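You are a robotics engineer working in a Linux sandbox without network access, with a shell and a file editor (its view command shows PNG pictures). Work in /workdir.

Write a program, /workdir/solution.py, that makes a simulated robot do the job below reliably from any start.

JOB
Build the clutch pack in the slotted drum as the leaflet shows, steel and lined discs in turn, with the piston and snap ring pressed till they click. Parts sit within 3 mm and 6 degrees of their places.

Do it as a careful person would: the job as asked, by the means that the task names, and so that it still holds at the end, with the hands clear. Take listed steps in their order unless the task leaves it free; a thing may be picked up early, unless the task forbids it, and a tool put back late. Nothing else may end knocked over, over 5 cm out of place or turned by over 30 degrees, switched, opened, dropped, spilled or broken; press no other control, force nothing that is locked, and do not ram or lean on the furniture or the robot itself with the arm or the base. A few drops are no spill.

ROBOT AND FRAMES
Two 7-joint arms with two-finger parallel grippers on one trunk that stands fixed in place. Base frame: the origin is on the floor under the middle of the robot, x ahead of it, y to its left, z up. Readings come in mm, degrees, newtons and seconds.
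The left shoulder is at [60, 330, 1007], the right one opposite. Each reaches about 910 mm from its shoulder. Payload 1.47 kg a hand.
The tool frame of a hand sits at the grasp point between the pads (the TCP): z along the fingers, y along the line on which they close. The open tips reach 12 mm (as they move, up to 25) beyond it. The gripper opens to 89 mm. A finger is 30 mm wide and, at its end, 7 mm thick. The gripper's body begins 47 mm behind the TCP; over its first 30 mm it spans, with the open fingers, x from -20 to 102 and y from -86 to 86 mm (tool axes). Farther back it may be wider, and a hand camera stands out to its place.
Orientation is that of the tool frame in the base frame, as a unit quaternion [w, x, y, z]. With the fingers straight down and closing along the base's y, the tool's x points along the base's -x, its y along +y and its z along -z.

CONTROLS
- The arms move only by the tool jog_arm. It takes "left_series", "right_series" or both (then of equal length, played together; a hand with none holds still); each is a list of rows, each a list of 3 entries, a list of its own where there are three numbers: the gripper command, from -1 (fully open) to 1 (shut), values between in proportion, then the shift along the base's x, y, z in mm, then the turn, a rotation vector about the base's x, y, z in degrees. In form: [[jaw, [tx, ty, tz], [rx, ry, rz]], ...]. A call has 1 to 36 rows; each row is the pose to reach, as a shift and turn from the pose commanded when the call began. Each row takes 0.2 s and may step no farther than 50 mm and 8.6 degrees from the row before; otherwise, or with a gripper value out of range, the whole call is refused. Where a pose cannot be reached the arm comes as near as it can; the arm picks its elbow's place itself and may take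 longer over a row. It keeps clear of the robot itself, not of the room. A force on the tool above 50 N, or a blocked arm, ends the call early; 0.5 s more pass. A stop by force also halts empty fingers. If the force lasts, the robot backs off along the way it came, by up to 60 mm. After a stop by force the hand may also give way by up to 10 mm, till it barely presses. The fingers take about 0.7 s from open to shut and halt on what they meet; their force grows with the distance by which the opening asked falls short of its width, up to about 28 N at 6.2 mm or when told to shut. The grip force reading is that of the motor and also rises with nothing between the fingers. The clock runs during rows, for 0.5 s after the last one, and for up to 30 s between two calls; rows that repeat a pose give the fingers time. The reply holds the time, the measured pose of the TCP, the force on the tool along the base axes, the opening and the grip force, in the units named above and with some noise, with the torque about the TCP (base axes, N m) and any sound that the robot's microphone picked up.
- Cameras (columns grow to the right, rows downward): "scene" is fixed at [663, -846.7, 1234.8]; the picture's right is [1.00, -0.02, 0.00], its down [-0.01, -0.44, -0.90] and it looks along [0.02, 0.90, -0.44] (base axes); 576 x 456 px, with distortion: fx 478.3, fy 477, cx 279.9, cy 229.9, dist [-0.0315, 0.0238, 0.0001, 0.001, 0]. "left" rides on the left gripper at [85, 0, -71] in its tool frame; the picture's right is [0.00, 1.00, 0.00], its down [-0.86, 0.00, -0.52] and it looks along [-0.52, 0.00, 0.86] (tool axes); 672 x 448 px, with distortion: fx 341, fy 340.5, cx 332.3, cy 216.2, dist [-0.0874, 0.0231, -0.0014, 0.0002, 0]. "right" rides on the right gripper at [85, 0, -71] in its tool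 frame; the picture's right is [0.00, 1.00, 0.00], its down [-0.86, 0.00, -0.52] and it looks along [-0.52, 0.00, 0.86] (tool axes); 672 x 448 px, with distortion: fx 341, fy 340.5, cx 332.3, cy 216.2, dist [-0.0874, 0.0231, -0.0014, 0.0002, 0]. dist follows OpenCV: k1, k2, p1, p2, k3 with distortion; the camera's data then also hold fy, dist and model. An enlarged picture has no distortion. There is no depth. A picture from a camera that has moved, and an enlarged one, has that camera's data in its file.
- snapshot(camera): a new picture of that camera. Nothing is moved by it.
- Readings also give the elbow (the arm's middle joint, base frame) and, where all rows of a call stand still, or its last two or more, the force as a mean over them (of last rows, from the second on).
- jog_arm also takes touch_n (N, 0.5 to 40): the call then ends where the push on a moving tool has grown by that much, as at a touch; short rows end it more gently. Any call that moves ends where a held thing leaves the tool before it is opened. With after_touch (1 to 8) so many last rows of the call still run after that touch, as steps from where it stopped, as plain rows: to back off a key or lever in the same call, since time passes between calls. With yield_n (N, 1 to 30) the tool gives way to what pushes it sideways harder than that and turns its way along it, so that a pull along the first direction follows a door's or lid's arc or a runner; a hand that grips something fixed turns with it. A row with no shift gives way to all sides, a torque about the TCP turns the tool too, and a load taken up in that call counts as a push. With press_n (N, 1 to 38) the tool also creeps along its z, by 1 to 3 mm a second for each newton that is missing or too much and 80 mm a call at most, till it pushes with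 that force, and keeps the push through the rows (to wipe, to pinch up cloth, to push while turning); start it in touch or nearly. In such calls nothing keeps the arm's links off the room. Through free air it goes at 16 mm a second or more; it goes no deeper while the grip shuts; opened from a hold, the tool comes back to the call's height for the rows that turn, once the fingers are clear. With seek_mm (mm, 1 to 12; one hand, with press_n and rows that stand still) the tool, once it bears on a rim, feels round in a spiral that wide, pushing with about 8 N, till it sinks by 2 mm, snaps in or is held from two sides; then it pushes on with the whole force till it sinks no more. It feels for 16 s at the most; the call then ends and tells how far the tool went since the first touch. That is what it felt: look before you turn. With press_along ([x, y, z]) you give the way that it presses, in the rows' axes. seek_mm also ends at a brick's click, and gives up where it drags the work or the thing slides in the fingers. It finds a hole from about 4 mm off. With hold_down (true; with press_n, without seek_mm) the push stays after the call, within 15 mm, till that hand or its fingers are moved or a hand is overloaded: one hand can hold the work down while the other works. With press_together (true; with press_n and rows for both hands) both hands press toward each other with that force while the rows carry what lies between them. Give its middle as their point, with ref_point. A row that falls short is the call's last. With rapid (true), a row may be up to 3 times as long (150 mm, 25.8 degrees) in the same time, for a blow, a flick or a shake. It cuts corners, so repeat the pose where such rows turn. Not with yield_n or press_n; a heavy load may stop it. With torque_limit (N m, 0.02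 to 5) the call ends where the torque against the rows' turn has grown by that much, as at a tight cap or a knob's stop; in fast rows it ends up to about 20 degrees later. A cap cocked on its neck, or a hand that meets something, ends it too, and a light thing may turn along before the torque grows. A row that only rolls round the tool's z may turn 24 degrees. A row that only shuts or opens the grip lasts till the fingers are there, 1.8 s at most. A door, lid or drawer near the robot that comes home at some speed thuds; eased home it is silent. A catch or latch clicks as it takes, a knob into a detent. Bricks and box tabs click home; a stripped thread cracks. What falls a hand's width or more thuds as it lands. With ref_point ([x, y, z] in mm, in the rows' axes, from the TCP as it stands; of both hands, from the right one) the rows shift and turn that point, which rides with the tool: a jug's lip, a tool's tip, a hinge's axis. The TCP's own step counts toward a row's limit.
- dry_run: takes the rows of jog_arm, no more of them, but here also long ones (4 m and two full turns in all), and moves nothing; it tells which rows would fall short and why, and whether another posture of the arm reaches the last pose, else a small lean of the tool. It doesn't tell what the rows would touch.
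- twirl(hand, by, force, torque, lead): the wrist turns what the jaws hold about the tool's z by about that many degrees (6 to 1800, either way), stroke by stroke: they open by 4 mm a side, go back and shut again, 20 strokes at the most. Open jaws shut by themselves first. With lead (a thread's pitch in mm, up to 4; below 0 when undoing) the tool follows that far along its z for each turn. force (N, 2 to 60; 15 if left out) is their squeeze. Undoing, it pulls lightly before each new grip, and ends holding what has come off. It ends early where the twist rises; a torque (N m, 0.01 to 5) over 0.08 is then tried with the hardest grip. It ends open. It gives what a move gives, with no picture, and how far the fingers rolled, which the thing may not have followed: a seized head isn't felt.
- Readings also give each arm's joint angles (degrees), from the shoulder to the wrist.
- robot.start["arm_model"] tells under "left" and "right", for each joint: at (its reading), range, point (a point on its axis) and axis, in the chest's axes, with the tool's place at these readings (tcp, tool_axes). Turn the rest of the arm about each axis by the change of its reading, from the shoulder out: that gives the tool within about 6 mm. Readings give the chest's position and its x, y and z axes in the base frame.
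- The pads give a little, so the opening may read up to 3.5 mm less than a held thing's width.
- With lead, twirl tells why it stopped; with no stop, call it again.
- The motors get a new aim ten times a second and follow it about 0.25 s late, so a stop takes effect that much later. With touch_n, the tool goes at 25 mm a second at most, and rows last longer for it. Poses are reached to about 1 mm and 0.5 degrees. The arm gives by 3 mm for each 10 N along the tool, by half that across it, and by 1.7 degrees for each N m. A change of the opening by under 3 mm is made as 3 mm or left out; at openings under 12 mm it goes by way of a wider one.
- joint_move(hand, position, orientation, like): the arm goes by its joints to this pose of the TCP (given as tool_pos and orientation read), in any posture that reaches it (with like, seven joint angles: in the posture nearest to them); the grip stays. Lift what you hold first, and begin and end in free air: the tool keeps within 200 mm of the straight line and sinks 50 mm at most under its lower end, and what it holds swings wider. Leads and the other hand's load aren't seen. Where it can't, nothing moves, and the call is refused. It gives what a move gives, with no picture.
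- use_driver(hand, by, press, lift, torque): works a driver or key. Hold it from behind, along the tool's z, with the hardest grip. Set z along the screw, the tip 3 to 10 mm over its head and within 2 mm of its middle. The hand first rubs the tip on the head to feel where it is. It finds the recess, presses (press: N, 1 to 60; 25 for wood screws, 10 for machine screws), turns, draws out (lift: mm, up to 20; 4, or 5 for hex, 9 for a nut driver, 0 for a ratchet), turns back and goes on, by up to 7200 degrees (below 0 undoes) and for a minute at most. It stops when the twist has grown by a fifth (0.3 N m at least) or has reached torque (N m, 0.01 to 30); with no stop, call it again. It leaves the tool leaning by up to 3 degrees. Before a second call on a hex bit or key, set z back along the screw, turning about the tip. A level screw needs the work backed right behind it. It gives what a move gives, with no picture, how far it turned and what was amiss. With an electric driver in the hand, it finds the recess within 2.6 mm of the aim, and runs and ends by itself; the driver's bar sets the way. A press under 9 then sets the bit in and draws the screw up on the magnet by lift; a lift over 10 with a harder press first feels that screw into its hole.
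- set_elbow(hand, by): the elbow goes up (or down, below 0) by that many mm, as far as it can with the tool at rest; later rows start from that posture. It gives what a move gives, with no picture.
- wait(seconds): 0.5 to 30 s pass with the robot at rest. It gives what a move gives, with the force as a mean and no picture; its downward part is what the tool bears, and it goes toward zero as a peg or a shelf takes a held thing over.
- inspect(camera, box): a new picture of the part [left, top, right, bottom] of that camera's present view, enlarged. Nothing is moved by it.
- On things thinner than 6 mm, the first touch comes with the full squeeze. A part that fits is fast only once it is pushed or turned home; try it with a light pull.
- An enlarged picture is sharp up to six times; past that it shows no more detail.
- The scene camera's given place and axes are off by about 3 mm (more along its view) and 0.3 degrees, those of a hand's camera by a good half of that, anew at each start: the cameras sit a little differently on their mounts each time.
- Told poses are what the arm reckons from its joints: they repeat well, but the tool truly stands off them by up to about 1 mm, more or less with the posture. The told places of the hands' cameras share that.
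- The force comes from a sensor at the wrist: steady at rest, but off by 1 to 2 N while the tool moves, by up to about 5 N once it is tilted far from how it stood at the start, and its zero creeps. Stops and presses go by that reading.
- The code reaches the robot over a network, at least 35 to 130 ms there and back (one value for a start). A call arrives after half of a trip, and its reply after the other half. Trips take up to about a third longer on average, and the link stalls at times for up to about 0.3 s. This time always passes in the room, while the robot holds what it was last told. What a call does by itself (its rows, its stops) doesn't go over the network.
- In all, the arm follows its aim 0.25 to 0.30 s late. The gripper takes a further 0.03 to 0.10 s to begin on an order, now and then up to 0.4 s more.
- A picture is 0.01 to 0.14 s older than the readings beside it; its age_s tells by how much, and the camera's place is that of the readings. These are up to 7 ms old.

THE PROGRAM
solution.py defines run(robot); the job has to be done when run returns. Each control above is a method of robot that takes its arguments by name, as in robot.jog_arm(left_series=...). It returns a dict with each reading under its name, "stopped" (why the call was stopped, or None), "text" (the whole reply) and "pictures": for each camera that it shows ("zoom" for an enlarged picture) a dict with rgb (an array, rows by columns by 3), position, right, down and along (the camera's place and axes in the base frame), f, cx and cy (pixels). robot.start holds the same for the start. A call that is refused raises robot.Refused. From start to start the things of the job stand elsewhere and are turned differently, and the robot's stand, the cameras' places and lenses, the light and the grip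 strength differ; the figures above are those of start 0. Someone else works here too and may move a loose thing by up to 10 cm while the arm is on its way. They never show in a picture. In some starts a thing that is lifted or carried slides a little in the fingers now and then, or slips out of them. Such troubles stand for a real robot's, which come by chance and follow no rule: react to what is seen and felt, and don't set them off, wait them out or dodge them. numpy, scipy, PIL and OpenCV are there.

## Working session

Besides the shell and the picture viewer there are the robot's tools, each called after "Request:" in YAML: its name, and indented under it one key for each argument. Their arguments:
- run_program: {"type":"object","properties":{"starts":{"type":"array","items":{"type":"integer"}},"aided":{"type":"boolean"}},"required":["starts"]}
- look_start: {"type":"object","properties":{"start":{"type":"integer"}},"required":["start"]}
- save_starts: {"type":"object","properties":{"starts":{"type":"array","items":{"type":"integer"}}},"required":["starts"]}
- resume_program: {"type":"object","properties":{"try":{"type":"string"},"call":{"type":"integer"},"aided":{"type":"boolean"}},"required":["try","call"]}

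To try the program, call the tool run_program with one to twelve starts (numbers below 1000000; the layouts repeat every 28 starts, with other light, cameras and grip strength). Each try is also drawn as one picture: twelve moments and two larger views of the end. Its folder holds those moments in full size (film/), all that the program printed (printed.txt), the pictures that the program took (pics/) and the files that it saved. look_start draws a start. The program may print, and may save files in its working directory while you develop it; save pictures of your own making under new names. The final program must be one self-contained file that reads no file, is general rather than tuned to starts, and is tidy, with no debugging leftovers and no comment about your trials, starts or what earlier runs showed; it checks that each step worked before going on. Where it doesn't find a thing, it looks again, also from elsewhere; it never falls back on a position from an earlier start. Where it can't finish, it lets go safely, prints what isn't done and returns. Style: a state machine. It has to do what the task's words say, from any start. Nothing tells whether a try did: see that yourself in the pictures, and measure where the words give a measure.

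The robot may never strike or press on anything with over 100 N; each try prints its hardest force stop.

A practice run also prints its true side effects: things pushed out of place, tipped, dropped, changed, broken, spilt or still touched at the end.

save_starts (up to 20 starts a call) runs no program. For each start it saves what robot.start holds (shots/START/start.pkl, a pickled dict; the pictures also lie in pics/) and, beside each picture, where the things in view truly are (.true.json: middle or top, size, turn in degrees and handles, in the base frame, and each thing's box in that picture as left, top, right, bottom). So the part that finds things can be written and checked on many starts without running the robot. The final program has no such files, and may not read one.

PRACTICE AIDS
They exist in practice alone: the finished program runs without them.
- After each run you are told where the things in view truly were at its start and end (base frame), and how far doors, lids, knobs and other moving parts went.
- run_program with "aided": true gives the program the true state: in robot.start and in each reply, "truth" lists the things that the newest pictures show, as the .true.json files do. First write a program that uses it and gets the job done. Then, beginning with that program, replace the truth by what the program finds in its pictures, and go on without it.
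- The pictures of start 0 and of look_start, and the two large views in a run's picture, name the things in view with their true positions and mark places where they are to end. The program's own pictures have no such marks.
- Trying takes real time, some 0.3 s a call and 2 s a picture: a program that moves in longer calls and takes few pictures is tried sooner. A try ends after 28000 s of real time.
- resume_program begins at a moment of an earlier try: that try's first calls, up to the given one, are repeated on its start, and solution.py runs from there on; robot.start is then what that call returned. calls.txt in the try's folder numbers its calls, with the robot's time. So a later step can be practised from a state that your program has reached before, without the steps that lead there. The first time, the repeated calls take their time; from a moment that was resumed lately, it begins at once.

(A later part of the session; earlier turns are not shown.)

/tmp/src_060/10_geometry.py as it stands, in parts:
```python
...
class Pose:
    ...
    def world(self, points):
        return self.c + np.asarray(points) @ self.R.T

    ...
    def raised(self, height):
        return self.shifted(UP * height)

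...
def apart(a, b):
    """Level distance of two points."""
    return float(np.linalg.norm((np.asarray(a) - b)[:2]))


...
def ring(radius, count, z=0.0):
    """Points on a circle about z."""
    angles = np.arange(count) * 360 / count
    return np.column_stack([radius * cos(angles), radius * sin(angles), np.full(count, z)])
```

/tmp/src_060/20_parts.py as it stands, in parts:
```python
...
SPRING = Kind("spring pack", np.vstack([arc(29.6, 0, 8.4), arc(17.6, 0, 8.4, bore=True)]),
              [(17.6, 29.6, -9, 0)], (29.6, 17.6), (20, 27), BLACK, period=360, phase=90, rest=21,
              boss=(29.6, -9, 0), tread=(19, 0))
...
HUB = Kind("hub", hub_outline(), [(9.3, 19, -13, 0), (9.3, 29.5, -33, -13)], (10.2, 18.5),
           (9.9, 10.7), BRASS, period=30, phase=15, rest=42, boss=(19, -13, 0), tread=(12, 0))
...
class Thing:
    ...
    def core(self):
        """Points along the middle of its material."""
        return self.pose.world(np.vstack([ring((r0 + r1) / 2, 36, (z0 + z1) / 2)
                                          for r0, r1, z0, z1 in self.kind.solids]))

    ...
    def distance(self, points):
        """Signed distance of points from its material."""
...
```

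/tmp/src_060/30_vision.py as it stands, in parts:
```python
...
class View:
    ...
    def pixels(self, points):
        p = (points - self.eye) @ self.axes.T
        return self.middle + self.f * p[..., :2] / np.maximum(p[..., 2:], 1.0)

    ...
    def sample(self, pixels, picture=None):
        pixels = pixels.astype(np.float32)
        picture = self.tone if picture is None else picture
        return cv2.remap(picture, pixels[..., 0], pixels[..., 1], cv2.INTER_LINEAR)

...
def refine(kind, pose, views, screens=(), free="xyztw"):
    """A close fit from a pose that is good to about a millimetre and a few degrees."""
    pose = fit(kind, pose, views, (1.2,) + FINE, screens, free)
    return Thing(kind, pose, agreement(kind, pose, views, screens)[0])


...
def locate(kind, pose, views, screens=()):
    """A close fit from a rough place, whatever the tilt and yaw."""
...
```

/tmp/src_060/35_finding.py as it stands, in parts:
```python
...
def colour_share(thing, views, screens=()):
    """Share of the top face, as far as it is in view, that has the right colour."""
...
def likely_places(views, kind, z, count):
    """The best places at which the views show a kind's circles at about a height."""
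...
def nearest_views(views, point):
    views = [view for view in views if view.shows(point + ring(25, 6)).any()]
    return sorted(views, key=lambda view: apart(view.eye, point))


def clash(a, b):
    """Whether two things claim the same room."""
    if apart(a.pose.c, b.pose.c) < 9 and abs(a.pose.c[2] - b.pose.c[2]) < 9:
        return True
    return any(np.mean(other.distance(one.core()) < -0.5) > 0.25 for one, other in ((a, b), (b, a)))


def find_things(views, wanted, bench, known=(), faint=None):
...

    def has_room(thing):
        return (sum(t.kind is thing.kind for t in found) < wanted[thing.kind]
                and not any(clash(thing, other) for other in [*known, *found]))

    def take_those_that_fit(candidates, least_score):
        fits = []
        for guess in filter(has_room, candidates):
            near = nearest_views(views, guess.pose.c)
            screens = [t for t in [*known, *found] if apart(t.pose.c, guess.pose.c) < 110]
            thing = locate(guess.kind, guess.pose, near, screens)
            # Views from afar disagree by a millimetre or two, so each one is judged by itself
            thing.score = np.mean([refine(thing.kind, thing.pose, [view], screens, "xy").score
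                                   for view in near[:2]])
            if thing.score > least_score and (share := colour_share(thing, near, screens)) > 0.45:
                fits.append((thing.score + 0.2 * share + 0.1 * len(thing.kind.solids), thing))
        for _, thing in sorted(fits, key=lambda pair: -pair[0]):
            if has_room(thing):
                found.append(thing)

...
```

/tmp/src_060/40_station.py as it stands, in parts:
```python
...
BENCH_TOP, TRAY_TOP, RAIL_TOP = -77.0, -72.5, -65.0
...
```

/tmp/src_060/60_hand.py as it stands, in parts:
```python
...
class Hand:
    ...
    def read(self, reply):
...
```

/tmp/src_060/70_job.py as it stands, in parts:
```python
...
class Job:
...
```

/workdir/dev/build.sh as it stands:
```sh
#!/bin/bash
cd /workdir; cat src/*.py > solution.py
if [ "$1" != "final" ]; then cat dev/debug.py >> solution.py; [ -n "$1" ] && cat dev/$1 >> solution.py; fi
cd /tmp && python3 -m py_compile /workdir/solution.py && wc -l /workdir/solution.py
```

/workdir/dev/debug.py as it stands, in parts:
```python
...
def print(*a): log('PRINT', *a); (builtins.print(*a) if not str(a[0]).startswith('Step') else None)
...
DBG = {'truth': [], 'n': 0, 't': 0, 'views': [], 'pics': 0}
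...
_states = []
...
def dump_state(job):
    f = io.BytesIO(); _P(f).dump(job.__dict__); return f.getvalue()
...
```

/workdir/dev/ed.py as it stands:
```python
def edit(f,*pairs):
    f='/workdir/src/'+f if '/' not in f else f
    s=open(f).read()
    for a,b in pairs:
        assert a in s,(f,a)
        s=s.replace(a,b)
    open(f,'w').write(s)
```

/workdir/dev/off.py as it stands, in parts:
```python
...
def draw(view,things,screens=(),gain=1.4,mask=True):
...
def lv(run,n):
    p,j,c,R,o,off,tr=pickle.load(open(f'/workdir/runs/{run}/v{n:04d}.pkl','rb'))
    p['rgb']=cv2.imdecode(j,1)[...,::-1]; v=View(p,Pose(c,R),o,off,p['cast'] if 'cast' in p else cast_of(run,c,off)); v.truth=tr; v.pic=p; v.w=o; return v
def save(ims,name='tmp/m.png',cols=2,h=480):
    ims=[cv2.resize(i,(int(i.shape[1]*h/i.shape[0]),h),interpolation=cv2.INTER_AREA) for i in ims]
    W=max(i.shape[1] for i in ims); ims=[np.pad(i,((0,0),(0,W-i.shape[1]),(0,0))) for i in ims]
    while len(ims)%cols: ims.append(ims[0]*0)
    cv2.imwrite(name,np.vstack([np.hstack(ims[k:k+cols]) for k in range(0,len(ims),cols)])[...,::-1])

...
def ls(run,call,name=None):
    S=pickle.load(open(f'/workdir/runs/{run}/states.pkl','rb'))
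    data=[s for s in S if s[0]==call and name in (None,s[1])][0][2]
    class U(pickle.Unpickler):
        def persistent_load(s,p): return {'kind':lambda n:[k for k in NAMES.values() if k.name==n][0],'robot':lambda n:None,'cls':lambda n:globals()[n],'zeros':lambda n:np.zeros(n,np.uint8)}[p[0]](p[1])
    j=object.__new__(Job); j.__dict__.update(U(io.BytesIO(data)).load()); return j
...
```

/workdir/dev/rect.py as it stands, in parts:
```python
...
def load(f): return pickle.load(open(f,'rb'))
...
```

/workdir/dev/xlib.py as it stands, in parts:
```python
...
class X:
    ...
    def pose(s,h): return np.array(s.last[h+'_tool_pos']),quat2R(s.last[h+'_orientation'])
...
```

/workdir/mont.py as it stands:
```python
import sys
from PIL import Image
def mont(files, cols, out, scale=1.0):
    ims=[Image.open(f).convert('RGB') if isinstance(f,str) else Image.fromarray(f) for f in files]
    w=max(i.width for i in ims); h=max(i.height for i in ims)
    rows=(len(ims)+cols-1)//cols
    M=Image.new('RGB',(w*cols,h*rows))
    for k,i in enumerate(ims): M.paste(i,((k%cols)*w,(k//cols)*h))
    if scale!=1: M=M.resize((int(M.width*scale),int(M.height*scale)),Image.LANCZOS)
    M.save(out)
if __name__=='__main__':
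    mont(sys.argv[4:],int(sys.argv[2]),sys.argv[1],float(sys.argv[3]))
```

View /workdir/tmp/m.png

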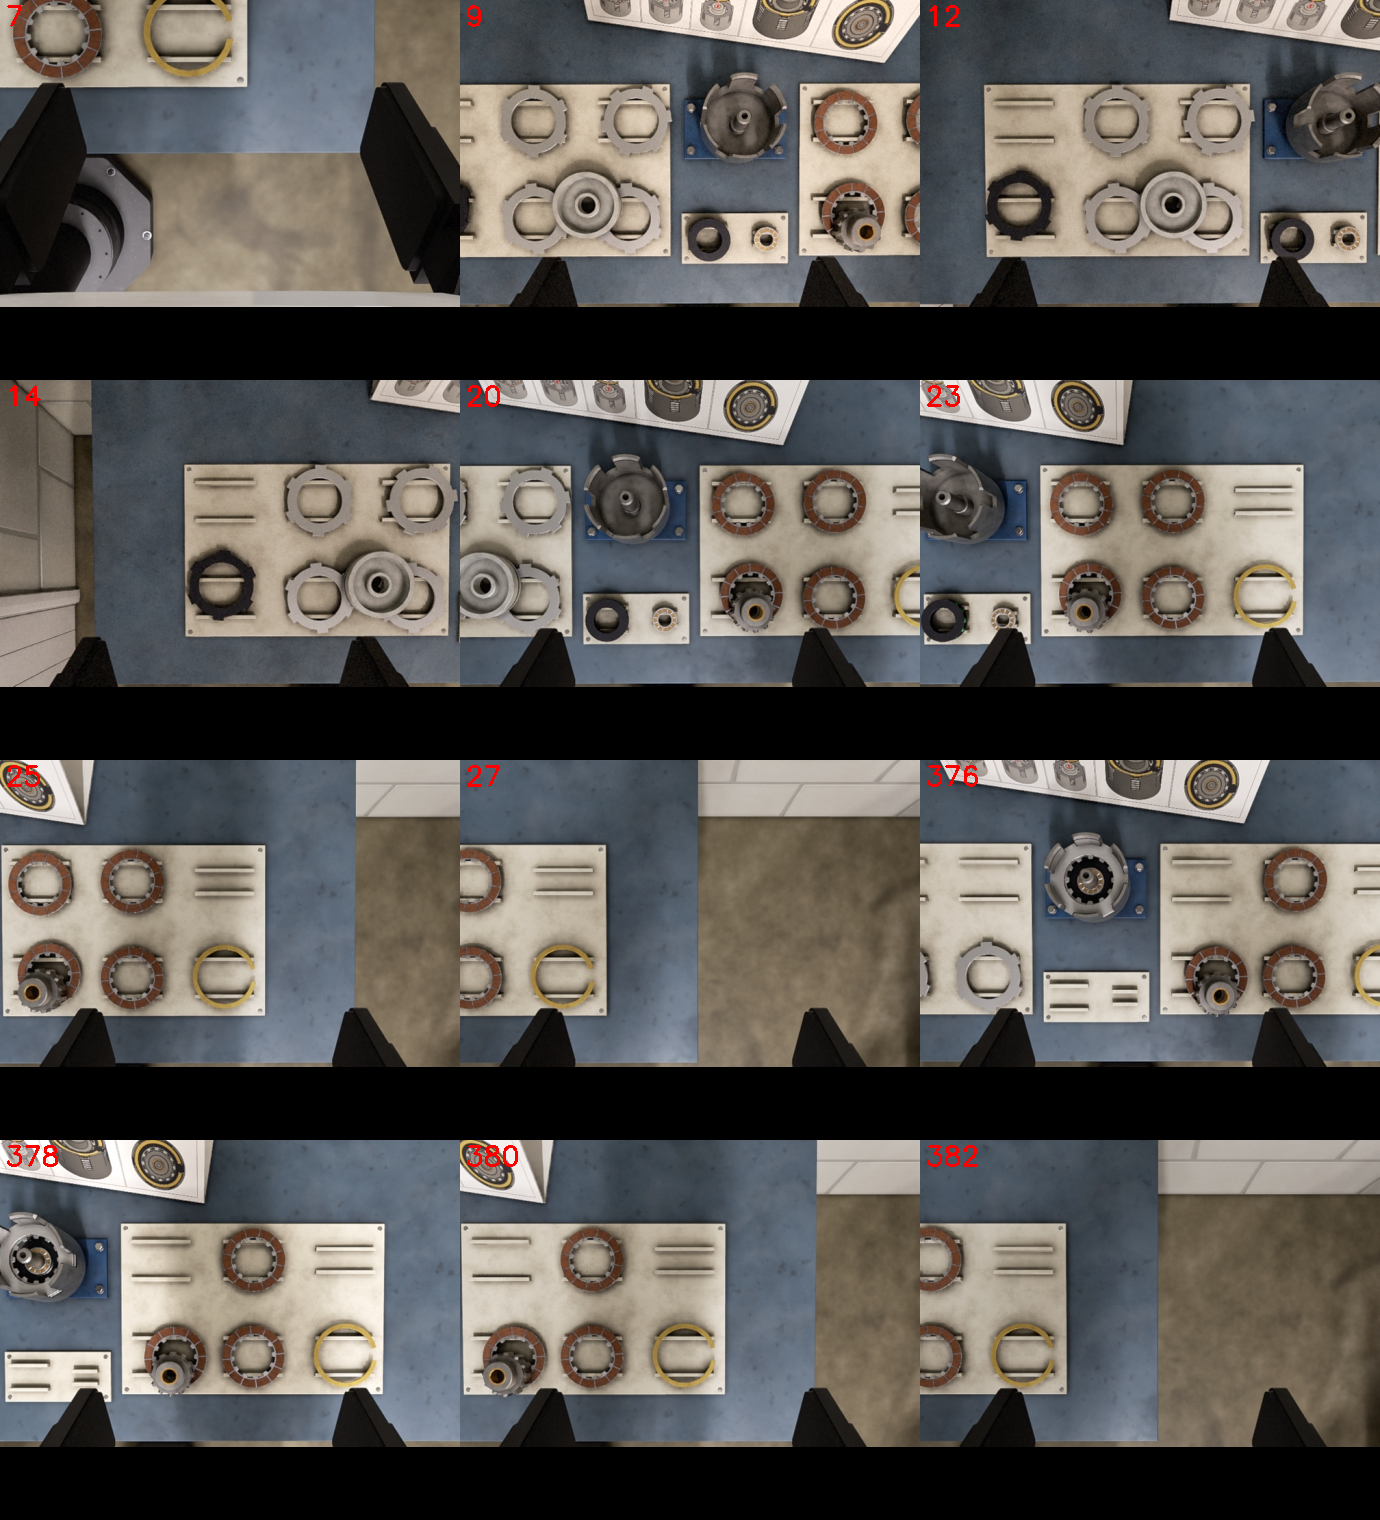

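```bash
cd /workdir; cat dev/surv.py; cat dev/scores.py | head -40; cat dev/t15.py | head -40
```

```text
exec(open('/workdir/dev/off.py').read())
from multiprocessing import Pool
def one(run):
    ns=sorted(int(f[-8:-4]) for f in glob.glob(f'runs/{run}/v*.pkl'))
    S=pickle.load(open(f'runs/{run}/states.pkl','rb')); c=[s[0] for s in S if s[1]=='choose'][0]; st=ls(run,c,'choose').station
    s0=[s[0] for s in S if s[1]=='survey'][0]
    views=[lv(run,n) for n in ns if n>s0][:8]
    truth={(u['name'],*u['centre']):u for v in views for u in v.truth if u['name'] in NAMES and 'drum' not in u['name']}
    t0=time.time(); found=find_things(views,Counter(LEAFLET_ORDER),st.frame.c[2]+BENCH_TOP,[st.drum]); out=[]; errs=[]; low=1
    for t in found:
        mid=t.pose.world([0,0,-t.kind.height/2]); c=[k for k in truth if NAMES[k[0]] is t.kind and np.linalg.norm(mid-k[1:])<7]
        if c: u=truth.pop(c[0]); errs.append([*(mid-u['centre']),t.pose.tilt-u['tilt'],t.score,LOOSE_KINDS.index(t.kind)]); low=min(low,t.score)
        else: out.append(f'FALSE {t.kind.name[:4]} {mid.round()} s{t.score:.2f}')
    out+=[f'miss {k[0][:9]}' for k in truth]
    return run,out,errs,low,time.time()-t0
if __name__=='__main__':
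    runs=[r.split('/')[-1] for a in sys.argv[1:] for r in sorted(glob.glob(f'runs/{a}_start*'))]
    R=Pool(2).map(one,runs,1)
    for r,o,e,low,t in R:
        if o: print(r,f'low {low:.2f}',*o,sep='|')
    E=np.vstack([r[2] for r in R])
    for k,kind in enumerate(LOOSE_KINDS): e=E[E[:,5]==k]; print(kind.name,len(e),'max err',np.abs(e[:,:4]).max(0),'scores',np.sort(e[:,4])[:5],np.median(e[:,4]).round(2))
    print('err sd',E.std(0),'max',np.abs(E).max(0),'lowest',np.sort([r[3] for r in R])[:8],'cpu',np.mean([r[4] for r in R]))
import glob,re,sys,numpy as np
D={}
for f in sum([glob.glob(f'/workdir/runs/{r}_*/log.txt') for r in sys.argv[1:]],[]):
    for l in open(f):
        m=re.match(r'    (\w+).* s([\d.]+) .*lean (\d+) depth (\d+)',l)
        if m: k=m[1]; D.setdefault(('exam',k),[]).append(float(m[2]))
        m=re.match(r'    held .*\] s([\d.]+)',l)
        if m: D.setdefault(('held',k),[]).append(float(m[1]))
        m=re.match(r'    seen (\w+).* s([\d.]+) \[',l)
        if m: D.setdefault(('seen',m[1]),[]).append(float(m[2]))
for w in ('exam','held','seen'): print(w,*[f'{k[:4]} {min(v):.2f}/{np.median(v):.2f}' for (a,k),v in D.items() if a==w])
exec(open('/workdir/dev/off.py').read())
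st=Station(Thing(DRUM,Pose([745,50,827],spin(-90))),[]); st.stack.append(Thing(PISTON,st.seat())); seat=st.seat()
for lean in (6,9,12):
  for g,turns in pinch_grasps(SPRING,'left',lean):
    lc=g.tool.world([-15,0,tip_reach(g.meeting)])
    if -lc[2] not in (4,5,6) and abs(lc[2]+5)>.1: continue
    tool=seat@g.tool
    print(lean,lc,reach_costs('left',seat,np.array([0]),g.tool,st.hover(SPRING)),np.array([[st.clearance(tool.raised(d).world(hand_points(w))) for d in (6,8,10,12)] for w in (g.meeting,g.leaving)]).ravel())
```

```bash
cd /workdir; cat > dev/only_survey.py <<'E'

def _stop(self): return None
_stop.__name__ = 'choose'
_ch = Job.choose
def _c(self):
    _states.append((DBG['n'], 'choose', dump_state(self))); pickle.dump(_states, open('states.pkl', 'wb')); return None
_c.__name__ = 'choose'; Job.choose = _c
E
bash dev/build.sh only_survey.py
```

```text
1829 /workdir/solution.py
```

Request:
run_program:
  starts: [300,328,356,384]
  aided: true

```text
start 300: the program ran to its end; ended at 59 s after 34 calls; force stops 0; side effects: none; picture: runs/061_start300/film.png
truly, at the start (base frame, mm): return spring pack middle [590.0, 38.0, 766.0], turned -90.0 degrees; needle thrust race middle [590.0, -42.0, 764.0], turned -90.0 degrees; lugged steel disc middle [620.0, 150.0, 763.0], turned -57.0 degrees; lined disc middle [625.0, -164.0, 763.0], turned -86.0 degrees; lugged steel disc middle [755.0, 138.0, 763.0], turned -81.0 degrees; lined disc middle [751.0, -153.0, 763.0], turned -104.0 degrees; lugged steel disc middle [620.0, 280.0, 763.0], turned -54.0 degrees; lined disc middle [620.0, -280.0, 763.0], turned -84.0 degrees; lugged steel disc middle [755.0, 280.0, 763.0], turned -62.0 degrees; lined disc middle [755.0, -281.0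, 763.0], turned -102.0 degrees; thick backing disc middle [639.0, 415.0, 764.0], turned -66.0 degrees; splined hub middle [603.0, -162.0, 781.0], turned 113.0 degrees; apply piston middle [639.0, 203.0, 773.0], turned -6.0 degrees; snap ring middle [621.0, -409.0, 763.0], turned -88.0 degrees
truly, at the end (base frame, mm): return spring pack middle [590.0, 38.0, 766.0], turned -90.0 degrees; needle thrust race middle [590.0, -42.0, 764.0], turned -90.0 degrees; lugged steel disc middle [620.0, 150.0, 763.0], turned -57.0 degrees; lined disc middle [625.0, -164.0, 763.0], turned -86.0 degrees; lugged steel disc middle [755.0, 138.0, 763.0], turned -81.0 degrees; lined disc middle [751.0, -153.0, 763.0], turned -104.0 degrees; lugged steel disc middle [620.0, 280.0, 763.0], turned -54.0 degrees; lined disc middle [620.0, -280.0, 763.0], turned -84.0 degrees; lugged steel disc middle [755.0, 280.0, 763.0], turned -62.0 degrees; lined disc middle [755.0, -281.0, 763.0], turned -102.0 degrees; thick backing disc middle [639.0, 415.0, 764.0], turned -66.0 degrees; splined hub middle [603.0, -162.0, 781.0], turned 113.0 degrees; apply piston middle [639.0, 203.0, 773.0], turned -6.0 degrees; snap ring middle [621.0, -409.0, 763.0], turned -88.0 degrees

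start 328: the program ran to its end; ended at 63 s after 34 calls; force stops 0; side effects: none; picture: runs/061_start328/film.png
truly, at the start (base frame, mm): return spring pack middle [590.0, 38.0, 766.0], turned -90.0 degrees; needle thrust race middle [590.0, -42.0, 764.0], turned -90.0 degrees; lugged steel disc middle [620.0, 150.0, 763.0], turned -57.0 degrees; lined disc middle [625.0, -164.0, 763.0], turned -86.0 degrees; lugged steel disc middle [755.0, 138.0, 763.0], turned -81.0 degrees; lined disc middle [751.0, -153.0, 763.0], turned -104.0 degrees; lugged steel disc middle [620.0, 280.0, 763.0], turned -54.0 degrees; lined disc middle [620.0, -280.0, 763.0], turned -84.0 degrees; lugged steel disc middle [755.0, 280.0, 763.0], turned -62.0 degrees; lined disc middle [755.0, -281.0, 763.0], turned -102.0 degrees; thick backing disc middle [639.0, 415.0, 764.0], turned -66.0 degrees; splined hub middle [603.0, -162.0, 781.0], turned 113.0 degrees; apply piston middle [639.0, 203.0, 773.0], turned -6.0 degrees; snap ring middle [621.0, -409.0, 763.0], turned -88.0 degrees; slotted drum middle [745.0, 0.0, 791.0], turned -90.0 degrees
truly, at the end (base frame, mm): return spring pack middle [590.0, 38.0, 766.0], turned -90.0 degrees; needle thrust race middle [590.0, -42.0, 764.0], turned -90.0 degrees; lugged steel disc middle [620.0, 150.0, 763.0], turned -57.0 degrees; lined disc middle [625.0, -164.0, 763.0], turned -86.0 degrees; lugged steel disc middle [755.0, 138.0, 763.0], turned -81.0 degrees; lined disc middle [751.0, -153.0, 763.0], turned -104.0 degrees; lugged steel disc middle [620.0, 280.0, 763.0], turned -54.0 degrees; lined disc middle [620.0, -280.0, 763.0], turned -84.0 degrees; lugged steel disc middle [755.0, 280.0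, 763.0], turned -62.0 degrees; lined disc middle [755.0, -281.0, 763.0], turned -102.0 degrees; thick backing disc middle [639.0, 415.0, 764.0], turned -66.0 degrees; splined hub middle [603.0, -162.0, 781.0], turned 113.0 degrees; apply piston middle [639.0, 203.0, 773.0], turned -6.0 degrees; snap ring middle [621.0, -409.0, 763.0], turned -88.0 degrees

start 356: the program ran to its end; ended at 61 s after 34 calls; force stops 0; side effects: none; picture: runs/061_start356/film.png
truly, at the start (base frame, mm): return spring pack middle [590.0, 38.0, 766.0], turned -90.0 degrees; needle thrust race middle [590.0, -42.0, 764.0], turned -90.0 degrees; lugged steel disc middle [620.0, 150.0, 763.0], turned -57.0 degrees; lined disc middle [625.0, -164.0, 763.0], turned -86.0 degrees; lugged steel disc middle [755.0, 138.0, 763.0], turned -81.0 degrees; lined disc middle [751.0, -153.0, 763.0], turned -104.0 degrees; lugged steel disc middle [620.0, 280.0, 763.0], turned -54.0 degrees; lined disc middle [620.0, -280.0, 763.0], turned -84.0 degrees; lugged steel disc middle [755.0, 280.0, 763.0], turned -62.0 degrees; lined disc middle [755.0, -281.0, 763.0], turned -102.0 degrees; thick backing disc middle [639.0, 415.0, 764.0], turned -66.0 degrees; splined hub middle [603.0, -162.0, 781.0], turned 113.0 degrees; apply piston middle [639.0, 203.0, 773.0], turned -6.0 degrees; snap ring middle [621.0, -409.0, 763.0], turned -88.0 degrees; slotted drum middle [745.0, 0.0, 791.0], turned -90.0 degrees
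truly, at the end (base frame, mm): return spring pack middle [590.0, 38.0, 766.0], turned -90.0 degrees; needle thrust race middle [590.0, -42.0, 764.0], turned -90.0 degrees; lugged steel disc middle [620.0, 150.0, 763.0], turned -57.0 degrees; lined disc middle [625.0, -164.0, 763.0], turned -86.0 degrees; lugged steel disc middle [755.0, 138.0, 763.0], turned -81.0 degrees; lined disc middle [751.0, -153.0, 763.0], turned -104.0 degrees; lugged steel disc middle [620.0, 280.0, 763.0], turned -54.0 degrees; lined disc middle [620.0, -280.0, 763.0], turned -84.0 degrees; lugged steel disc middle [755.0, 280.0, 763.0], turned -62.0 degrees; lined disc middle [755.0, -281.0, 763.0], turned -102.0 degrees; thick backing disc middle [639.0, 415.0, 764.0], turned -66.0 degrees; splined hub middle [603.0, -162.0, 781.0], turned 113.0 degrees; apply piston middle [639.0, 203.0, 773.0], turned -6.0 degrees; snap ring middle [621.0, -409.0, 763.0], turned -88.0 degrees

start 384: the program ran to its end; ended at 60 s after 34 calls; force stops 0; side effects: none; picture: runs/061_start384/film.png
truly, at the start (base frame, mm): return spring pack middle [590.0, 38.0, 766.0], turned -90.0 degrees; needle thrust race middle [590.0, -42.0, 764.0], turned -90.0 degrees; lugged steel disc middle [620.0, 150.0, 763.0], turned -57.0 degrees; lined disc middle [625.0, -164.0, 763.0], turned -86.0 degrees; lugged steel disc middle [755.0, 138.0, 763.0], turned -81.0 degrees; lined disc middle [751.0, -153.0, 763.0], turned -104.0 degrees; lugged steel disc middle [620.0, 280.0, 763.0], turned -54.0 degrees; lined disc middle [620.0, -280.0, 763.0], turned -84.0 degrees; lugged steel disc middle [755.0, 280.0, 763.0], turned -62.0 degrees; lined disc middle [755.0, -281.0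, 763.0], turned -102.0 degrees; thick backing disc middle [639.0, 415.0, 764.0], turned -66.0 degrees; splined hub middle [603.0, -162.0, 781.0], turned 113.0 degrees; apply piston middle [639.0, 203.0, 773.0], turned -6.0 degrees; snap ring middle [621.0, -409.0, 763.0], turned -88.0 degrees
truly, at the end (base frame, mm): return spring pack middle [590.0, 38.0, 766.0], turned -90.0 degrees; needle thrust race middle [590.0, -42.0, 764.0], turned -90.0 degrees; lugged steel disc middle [620.0, 150.0, 763.0], turned -57.0 degrees; lined disc middle [625.0, -164.0, 763.0], turned -86.0 degrees; lugged steel disc middle [755.0, 138.0, 763.0], turned -81.0 degrees; lined disc middle [751.0, -153.0, 763.0], turned -104.0 degrees; lugged steel disc middle [620.0, 280.0, 763.0], turned -54.0 degrees; lined disc middle [620.0, -280.0, 763.0], turned -84.0 degrees; lugged steel disc middle [755.0, 280.0, 763.0], turned -62.0 degrees; lined disc middle [755.0, -281.0, 763.0], turned -102.0 degrees; thick backing disc middle [639.0, 415.0, 764.0], turned -66.0 degrees; splined hub middle [603.0, -162.0, 781.0], turned 113.0 degrees; apply piston middle [639.0, 203.0, 773.0], turned -6.0 degrees; snap ring middle [621.0, -409.0, 763.0], turned -88.0 degrees
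```

```bash
cd /workdir; for s in 300 328 356 384; do grep -A1 "pist\[" runs/061_start$s/log.txt | head -2; done
cat > dev/t16.py <<'E'
exec(open('/workdir/dev/off.py').read())
run=sys.argv[1]
ns=sorted(int(f[-8:-4]) for f in glob.glob(f'runs/{run}/v*.pkl'))
S=pickle.load(open(f'runs/{run}/states.pkl','rb')); c=[s[0] for s in S if s[1]=='choose'][0]; st=ls(run,c,'choose').station
s0=[s[0] for s in S if s[1]=='survey'][0]
views=[lv(run,n) for n in ns if n>s0][:8]
bench=st.frame.c[2]+BENCH_TOP
ims=[]
for g in likely_places(views,HUB,bench+HUB.rest,9)[:4]:
    near=nearest_views(views,g.c); t=locate(HUB,g,near,[st.drum])
    sc=[refine(HUB,t.pose,[v],[st.drum],'xy').score for v in near[:2]]
    print(g.c,t.pose.c,round(t.pose.tilt,1),round(t.score,2),np.round(sc,2),round(colour_share(t,near,[st.drum]),2),len(near))
    if not ims:
        for v in near[:3]:
            u,w=v.pixels(t.pose.c).astype(int); im=draw(v,[t]); ims.append(im[max(w-70,0):w+70,max(u-70,0):u+70])
            pts=t.pose.world(ring(10.3,12)); print((v.sample(v.pixels(pts)[None])[0]-v.white).T.round(2))
save(ims,cols=3,h=420)
E
python3 dev/t16.py 061_start300
```

```text
    pist[-106,203,-44]t1s0.73 back[-107,416,-61]t0s0.81 snap[-123,-409,-62]t1s0.80 line[10,-280,-62]t0s0.76 line[6,-152,-62]t1s0.76 stee[-125,280,-62]t1s0.75 line[-125,-279,-62]t0s0.73 stee[10,281,-62]t1s0.72 spri[-155,38,-55]t2s0.71 stee[10,139,-62]t0s0.70 hub[-141,-162,-29]t1s0.56 line[-120,-163,-62]t1s0.59 thru[-154,-42,-60]t3s0.53
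    cast [array([ 10.,   0., -13.], dtype=float32), array([  6.,   0., -10.], dtype=float32)]
    pist[-106,204,-45]t1s0.61 snap[-125,-412,-63]t0s0.78 back[-106,417,-63]t1s0.69 line[10,-284,-62]t0s0.67 line[7,-155,-62]t2s0.66 spri[-153,37,-56]t3s0.66 line[-125,-282,-61]t3s0.65 stee[-125,281,-62]t2s0.63 stee[10,281,-63]t2s0.60 stee[9,139,-61]t2s0.56 hub[-141,-163,-31]t2s0.49 thru[-154,-42,-63]t14s0.46 line[-120,-165,-64]t7s0.51
    cast [array([  2.,   0., -12.], dtype=float32), array([  4.,   0., -12.], dtype=float32)]
    pist[-105,202,-46]t0s0.76 back[-105,415,-63]t0s0.82 snap[-122,-410,-62]t1s0.80 line[11,-281,-62]t1s0.78 stee[-124,279,-63]t1s0.77 line[7,-152,-62]t1s0.76 line[-124,-280,-62]t1s0.76 stee[11,279,-63]t1s0.75 spri[-154,38,-55]t1s0.72 stee[10,138,-63]t0s0.70 line[-119,-164,-63]t1s0.62 thru[-154,-42,-60]t3s0.55
    cast [array([  3.,   0., -11.], dtype=float32), array([  8.,   0., -15.], dtype=float32)]
    pist[-106,203,-45]t0s0.76 back[-106,416,-61]t0s0.83 snap[-123,-409,-63]t1s0.81 stee[-125,280,-62]t1s0.78 stee[10,281,-63]t1s0.76 stee[10,139,-62]t1s0.74 spri[-155,38,-56]t0s0.72 line[10,-281,-62]t1s0.72 line[6,-152,-62]t0s0.71 line[-125,-280,-62]t0s0.70 hub[-141,-162,-30]t1s0.55 thru[-155,-42,-60]t4s0.53 line[-120,-164,-63]t1s0.57
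    cast [array([  4.,   0., -14.], dtype=float32), array([  6.,   0., -10.], dtype=float32)]
[ 604.06 -161.91  792.48] [ 604.4  -161.07  798.04] 1.4 0.5 [0.57 0.58] 0.97 4
[[-0.42 -0.35 -0.35 -0.39 -0.32 -0.33 -0.36 -0.49 -0.54 -0.59 -0.53 -0.5 ]
 [-0.55 -0.48 -0.49 -0.55 -0.47 -0.49 -0.51 -0.67 -0.72 -0.74 -0.67 -0.66]
 [-0.73 -0.69 -0.7  -0.77 -0.75 -0.78 -0.76 -0.92 -1.   -0.96 -0.9  -0.88]]
[[-0.38 -0.42 -0.47 -0.46 -0.37 -0.34 -0.26 -0.34 -0.33 -0.37 -0.44 -0.39]
 [-0.5  -0.55 -0.62 -0.64 -0.51 -0.49 -0.41 -0.49 -0.46 -0.53 -0.56 -0.53]
 [-0.68 -0.81 -0.86 -0.87 -0.8  -0.76 -0.67 -0.75 -0.71 -0.74 -0.75 -0.71]]
[[-0.78 -0.56 -0.39 -0.32 -0.29 -0.27 -0.23 -0.24 -0.29 -0.28 -0.3  -0.46]
 [-1.05 -0.77 -0.56 -0.47 -0.38 -0.36 -0.33 -0.35 -0.41 -0.45 -0.45 -0.67]
 [-1.37 -1.13 -0.84 -0.65 -0.51 -0.48 -0.49 -0.55 -0.66 -0.73 -0.71 -0.95]]
[ 865.06 -155.91  792.48] [ 864.09 -155.6   793.  ] 12.3 0.43 [0.45 0.43] 0.13 4
[597.75 -32.17 792.48] [596.26 -34.37 783.7 ] 19.8 0.25 [0.24 0.28] 0.14 4
[ 853.77 -170.43  792.48] [ 854.81 -168.87  791.31] 24.4 0.31 [0.36 0.31] 0.27 4
```

```bash
cd /workdir; python3 dev/t16.py 061_start356
```

```text
[ 604.6  -162.62  793.21] [ 604.54 -161.46  798.04] 1.1 0.59 [0.59 0.61] 1.0 4
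[[-0.37 -0.36 -0.33 -0.38 -0.36 -0.32 -0.37 -0.47 -0.45 -0.53 -0.47 -0.44]
 [-0.5  -0.52 -0.47 -0.55 -0.51 -0.47 -0.53 -0.61 -0.6  -0.65 -0.64 -0.59]
 [-0.75 -0.75 -0.8  -0.87 -0.86 -0.79 -0.81 -0.89 -0.79 -0.89 -0.79 -0.79]]
[[-0.27 -0.27 -0.32 -0.27 -0.12 -0.19 -0.13 -0.22 -0.21 -0.22 -0.36 -0.3 ]
 [-0.41 -0.41 -0.41 -0.39 -0.23 -0.31 -0.25 -0.36 -0.35 -0.38 -0.54 -0.45]
 [-0.68 -0.67 -0.66 -0.59 -0.42 -0.55 -0.48 -0.62 -0.64 -0.67 -0.92 -0.75]]
[[-0.25 -0.25 -0.24 -0.22 -0.17 -0.23 -0.3  -0.31 -0.37 -0.28 -0.38 -0.26]
 [-0.38 -0.37 -0.36 -0.33 -0.3  -0.38 -0.48 -0.53 -0.6  -0.46 -0.57 -0.44]
 [-0.61 -0.58 -0.58 -0.53 -0.51 -0.63 -0.76 -0.88 -1.04 -0.8  -0.88 -0.65]]
[ 867.6  -156.62  793.21] [ 864.68 -156.72  798.64] 6.1 0.46 [0.46 0.46] 0.2 4
[596.66 -33.37 793.21] [594.83 -35.99 781.96] 17.1 0.25 [0.21 0.29] 0.2 4
[597.6  -43.62 793.21] [596.95 -44.77 790.72] 25.6 0.26 [0.3  0.26] 0.13 4
```

View /workdir/tmp/m.png

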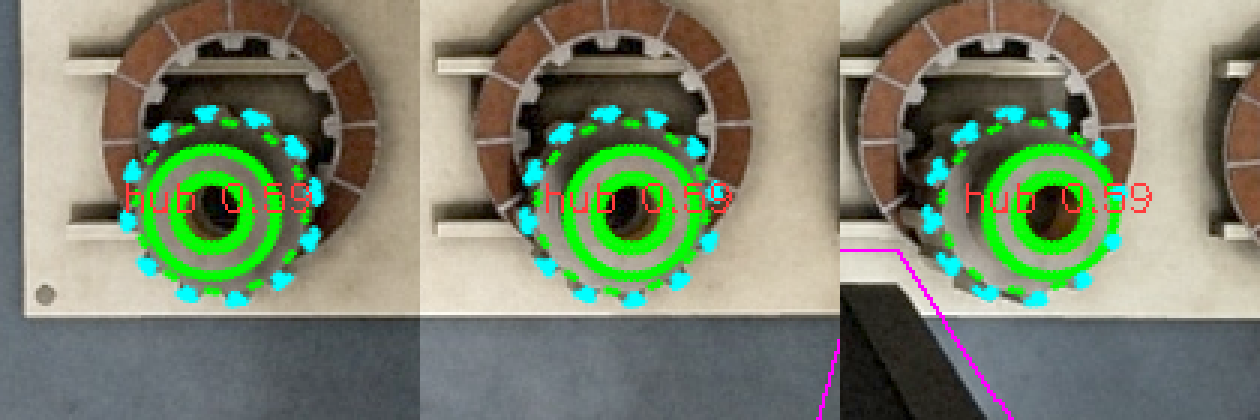

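```bash
cd /workdir; cat dev/ed.py; ls -d runs/0[3-6]*_start* | cut -d/ -f2 | cut -d_ -f1 | uniq -c | tr '\n' ' '; nproc; for r in 040 042 044 046 048 052 059; do ls runs/${r}_start*/v0008.pkl 2>/dev/null | wc -l; done
```

```text
def edit(f,*pairs):
    f='/workdir/src/'+f if '/' not in f else f
    s=open(f).read()
    for a,b in pairs:
        assert a in s,(f,a)
        s=s.replace(a,b)
    open(f,'w').write(s)
      1 030       1 031       1 032       1 033       1 034       6 035      11 036      12 037       1 038       1 039       1 040      12 041       1 042       8 043       1 044       1 045      12 046       1 047       1 048       1 049      12 050      12 051       8 052       1 053       1 054       1 055       1 056       1 057       1 058      10 059      12 060       4 061 2
0
0
0
12
0
8
10
```

```bash
cd /workdir; python3 - <<'E'
exec(open('dev/ed.py').read())
edit('35_finding.py',
('''def clash(a, b):
    """Whether two things claim the same room."""
    if apart(a.pose.c, b.pose.c) < 9 and abs(a.pose.c[2] - b.pose.c[2]) < 9:
        return True
    return any(np.mean(other.distance(one.core()) < -0.5) > 0.25 for one, other in ((a, b), (b, a)))
''','''def coincide(a, b):
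    return apart(a.pose.c, b.pose.c) < 9 and abs(a.pose.c[2] - b.pose.c[2]) < 9


def clash(a, b):
    """Whether two things claim the same room, by more than their heights may be off."""
    lower, upper = sorted((a, b), key=lambda thing: thing.pose.c[2])
    upper = Thing(upper.kind, upper.pose.raised(2.5))
    return coincide(a, b) or any(np.mean(other.distance(one.core()) < -0.5) > 0.25
                                 for one, other in ((lower, upper), (upper, lower)))
'''),
('''    def has_room(thing):
        return (sum(t.kind is thing.kind for t in found) < wanted[thing.kind]
                and not any(clash(thing, other) for other in [*known, *found]))
''','''    def has_room(thing, conflict):
        return (sum(t.kind is thing.kind for t in found) < wanted[thing.kind]
                and not any(conflict(thing, other) for other in [*known, *found]))
'''),
("for guess in filter(has_room, candidates):","for guess in (guess for guess in candidates if has_room(guess, coincide)):"),
("            if has_room(thing):\n","            if has_room(thing, clash):\n"))
E
time python3 dev/surv.py 061 059 052 046 2>&1 | cut -c1-200
```

```text
061_start300|low 0.52|miss lugged st
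061_start328|low 0.45|miss lugged st
061_start356|low 0.54|miss lugged st
061_start384|low 0.52|miss lugged st
059_start200|low 0.45|miss lugged st
059_start201|low 0.51|miss lugged st
059_start202|low 0.46|miss lugged st
059_start203|low 0.55|miss lugged st
059_start204|low 0.55|FALSE stee [768. 142. 762.] s0.44|miss lugged st
052_start14|low 0.58|miss lugged st
052_start17|low 0.53|miss lugged st
052_start18|low 0.43|miss lugged st
052_start182|low 0.52|miss lugged st
052_start183|low 0.49|FALSE stee [628. 202. 754.] s0.48|miss lugged st
052_start185|low 0.54|miss lugged st
052_start187|low 0.46|miss splined h
046_start116|low 0.56|miss lugged st
046_start117|low 0.45|miss lugged st
046_start118|low 0.45|FALSE stee [625. 103. 754.] s0.65|miss lugged st
046_start119|low 0.53|FALSE stee [627. 233. 753.] s0.51|miss lugged st
046_start120|low 0.51|miss lugged st
piston 34 max err [1.93 2.36 1.9  3.4 ] scores [0.61 0.61 0.62 0.63 0.63] 0.71
spring pack 34 max err [2.82 2.12 2.19 4.6 ] scores [0.64 0.64 0.65 0.65 0.65] 0.7
thrust race 34 max err [ 2.13  2.67  3.82 13.68] scores [0.43 0.45 0.45 0.46 0.46] 0.51
steel disc 116 max err [2.06 2.52 3.49 3.84] scores [0.56 0.57 0.58 0.59 0.59] 0.72
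lined disc 136 max err [2.85 3.35 3.25 8.41] scores [0.51 0.55 0.58 0.59 0.59] 0.72
backing disc 34 max err [2.41 2.54 2.12 1.99] scores [0.68 0.68 0.68 0.7  0.72] 0.75
hub 33 max err [2.48 2.27 2.27 3.21] scores [0.45 0.5  0.51 0.51 0.53] 0.57
snap ring 34 max err [ 2.15  3.65  6.85 12.03] scores [0.45 0.58 0.59 0.6  0.61] 0.7
err sd [0.86 1.03 1.1  2.11 0.09 1.8 ] max [ 2.85  3.65  6.85 13.68  0.86  7.  ] lowest [0.43 0.45 0.45 0.45 0.45 0.46 0.46 0.47] cpu 29.0958612315795
real	8m36.229s
user	16m38.017s
sys	0m14.729s
```

```bash
cd /workdir; python3 - <<'E'
exec(open('dev/ed.py').read())
edit('35_finding.py',
('''    """Whether two things claim the same room, by more than their heights may be off."""
    lower, upper = sorted((a, b), key=lambda thing: thing.pose.c[2])
    upper = Thing(upper.kind, upper.pose.raised(2.5))
    return coincide(a, b) or any(np.mean(other.distance(one.core()) < -0.5) > 0.25
                                 for one, other in ((lower, upper), (upper, lower)))
''','''    """Whether two things claim much of the same room."""
    return coincide(a, b) or any(np.mean(other.distance(one.core()) < -0.5) > 0.35
                                 for one, other in ((a, b), (b, a)))
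'''))
E
grep -m1 "pist\[" runs/052_start187/log.txt; python3 dev/t16.py 052_start187; python3 - <<'E'
exec(open('/workdir/dev/off.py').read())
for n in range(8,30):
    try: v=lv('052_start187',n)
    except: continue
    print(n,[(u['centre'],u['tilt']) for u in v.truth if 'hub' in u['name']])
E
```

```text
    pist[2,367,-46]t2s0.68 stee[-125,282,-62]t1s0.80 stee[-125,152,-62]t2s0.78 snap[-130,-391,-64]t9s0.79 back[-139,423,-61]t1s0.75 stee[10,282,-62]t2s0.71 spri[-155,38,-56]t1s0.70 stee[10,134,-63]t1s0.64 line[5,-159,-62]t1s0.64 line[16,-318,-63]t11s0.62 line[-119,-264,-62]t1s0.62 line[-125,-150,-63]t3s0.60 thru[-155,-42,-63]t3s0.47 hub[-189,-287,-36]t16s0.44
[ 556.25 -339.58  792.11] [ 556.08 -337.63  791.39] 13.5 0.45 [0.43 0.45] 0.37 4
[[ 0.14  0.15  0.15  0.16  0.18  0.15  0.09  0.05  0.03 -0.01  0.05  0.12]
 [ 0.17  0.17  0.18  0.18  0.2   0.17  0.11  0.06  0.04 -0.    0.07  0.14]
 [ 0.22  0.23  0.24  0.25  0.26  0.23  0.15  0.1   0.06  0.03  0.13  0.21]]
[[-0.04 -0.03 -0.03 -0.02  0.02  0.01  0.   -0.02 -0.06 -0.08 -0.   -0.07]
 [-0.1  -0.07 -0.06 -0.04 -0.02 -0.04 -0.06 -0.07 -0.1  -0.12 -0.05 -0.14]
 [-0.3  -0.2  -0.17 -0.15 -0.11 -0.18 -0.24 -0.26 -0.31 -0.33 -0.19 -0.37]]
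[[ 0.03  0.03  0.05  0.07  0.08  0.06  0.06 -0.07 -0.25 -0.37 -0.19 -0.01]
 [-0.04 -0.02 -0.01  0.02  0.04 -0.01 -0.02 -0.18 -0.39 -0.48 -0.3  -0.09]
 [-0.17 -0.12 -0.09 -0.07 -0.11 -0.18 -0.22 -0.43 -0.71 -0.94 -0.59 -0.28]]
[597.12 -78.56 792.11] [597.62 -76.77 793.29] 21.4 0.23 [0.17 0.29] 0.2 4
[594.78 -90.4  792.11] [595.48 -90.97 793.49] 19.0 0.27 [0.27 0.25] 0.1 3
[604.13 687.94 792.11] [606.02 685.95 797.74] 6.4 0.19 [0.21 0.16] 0.46 2
8 [([561.0, -336.0, 774.0], 16)]
10 [([561.0, -336.0, 774.0], 16)]
12 [([561.0, -336.0, 774.0], 16)]
14 [([561.0, -336.0, 774.0], 16)]
17 [([561.0, -336.0, 774.0], 16)]
19 [([561.0, -336.0, 774.0], 16)]
21 [([561.0, -336.0, 774.0], 16)]
23 [([561.0, -336.0, 774.0], 16)]
26 [([561.0, -336.0, 774.0], 16)]
28 [([561.0, -336.0, 774.0], 16)]
```

View /workdir/tmp/m.png

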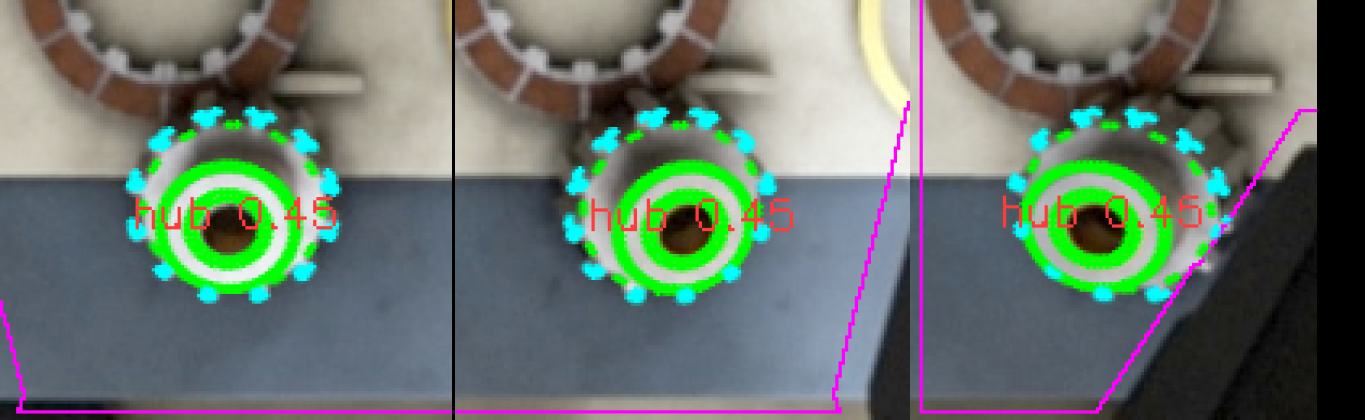

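```bash
cd /workdir; cat > dev/t17.py <<'E'
exec(open('/workdir/dev/off.py').read())
run='059_start197'
j=ls(run,558,'examine'); vs=[lv(run,560),lv(run,562)]
t=locate(SPRING,j.thing.pose,vs,j.screens); print(t.pose.c,t.score,colour_share(t,vs,j.screens),[colour_share(t,[v],j.screens) for v in vs])
for v in vs:
    print((v.sample(v.pixels(t.pose.world(ring(23,8)))[None])[0]-v.white).T.round(2))
ims=[draw(v,[],gain=1) for v in vs]
for n in (435,437,506,508):
    try: ims.append(draw(lv(run,n),[],gain=1))
    except Exception as e: print(n)
for n in (362,364,370,372):
    try: ims.append(draw(lv('059_start203',n),[],gain=1))
    except Exception as e: print(n)
save(ims,cols=3,h=360)
E
python3 dev/t17.py; ls runs/059_start203 | grep "v03[67]"; ls runs/059_start197 | grep "v04[34]"
```

```text
[560.19 106.43 765.34] 0.7348811416218983 0.3654545454545455 [0.7178571428571429, 0.017857142857142856]
[[-1.59 -1.71 -1.61 -1.36 -0.97 -0.77 -0.79 -1.01]
 [-1.54 -1.69 -1.57 -1.33 -0.92 -0.75 -0.77 -0.96]
 [-1.39 -1.5  -1.36 -1.11 -0.72 -0.55 -0.57 -0.76]]
[[-0.53 -0.48 -0.4  -0.33 -0.3  -0.4  -0.54 -0.58]
 [-0.5  -0.44 -0.36 -0.3  -0.26 -0.36 -0.5  -0.54]
 [-0.3  -0.24 -0.18 -0.12 -0.08 -0.18 -0.29 -0.34]]
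370
372
v0360.pkl
v0362.pkl
v0364.pkl
v0366.pkl
v0368.pkl
v0371.pkl
v0373.pkl
v0375.pkl
v0377.pkl
v0433.pkl
v0435.pkl
v0437.pkl
v0439.pkl
v0441.pkl
v0444.pkl
v0446.pkl
v0449.pkl
```

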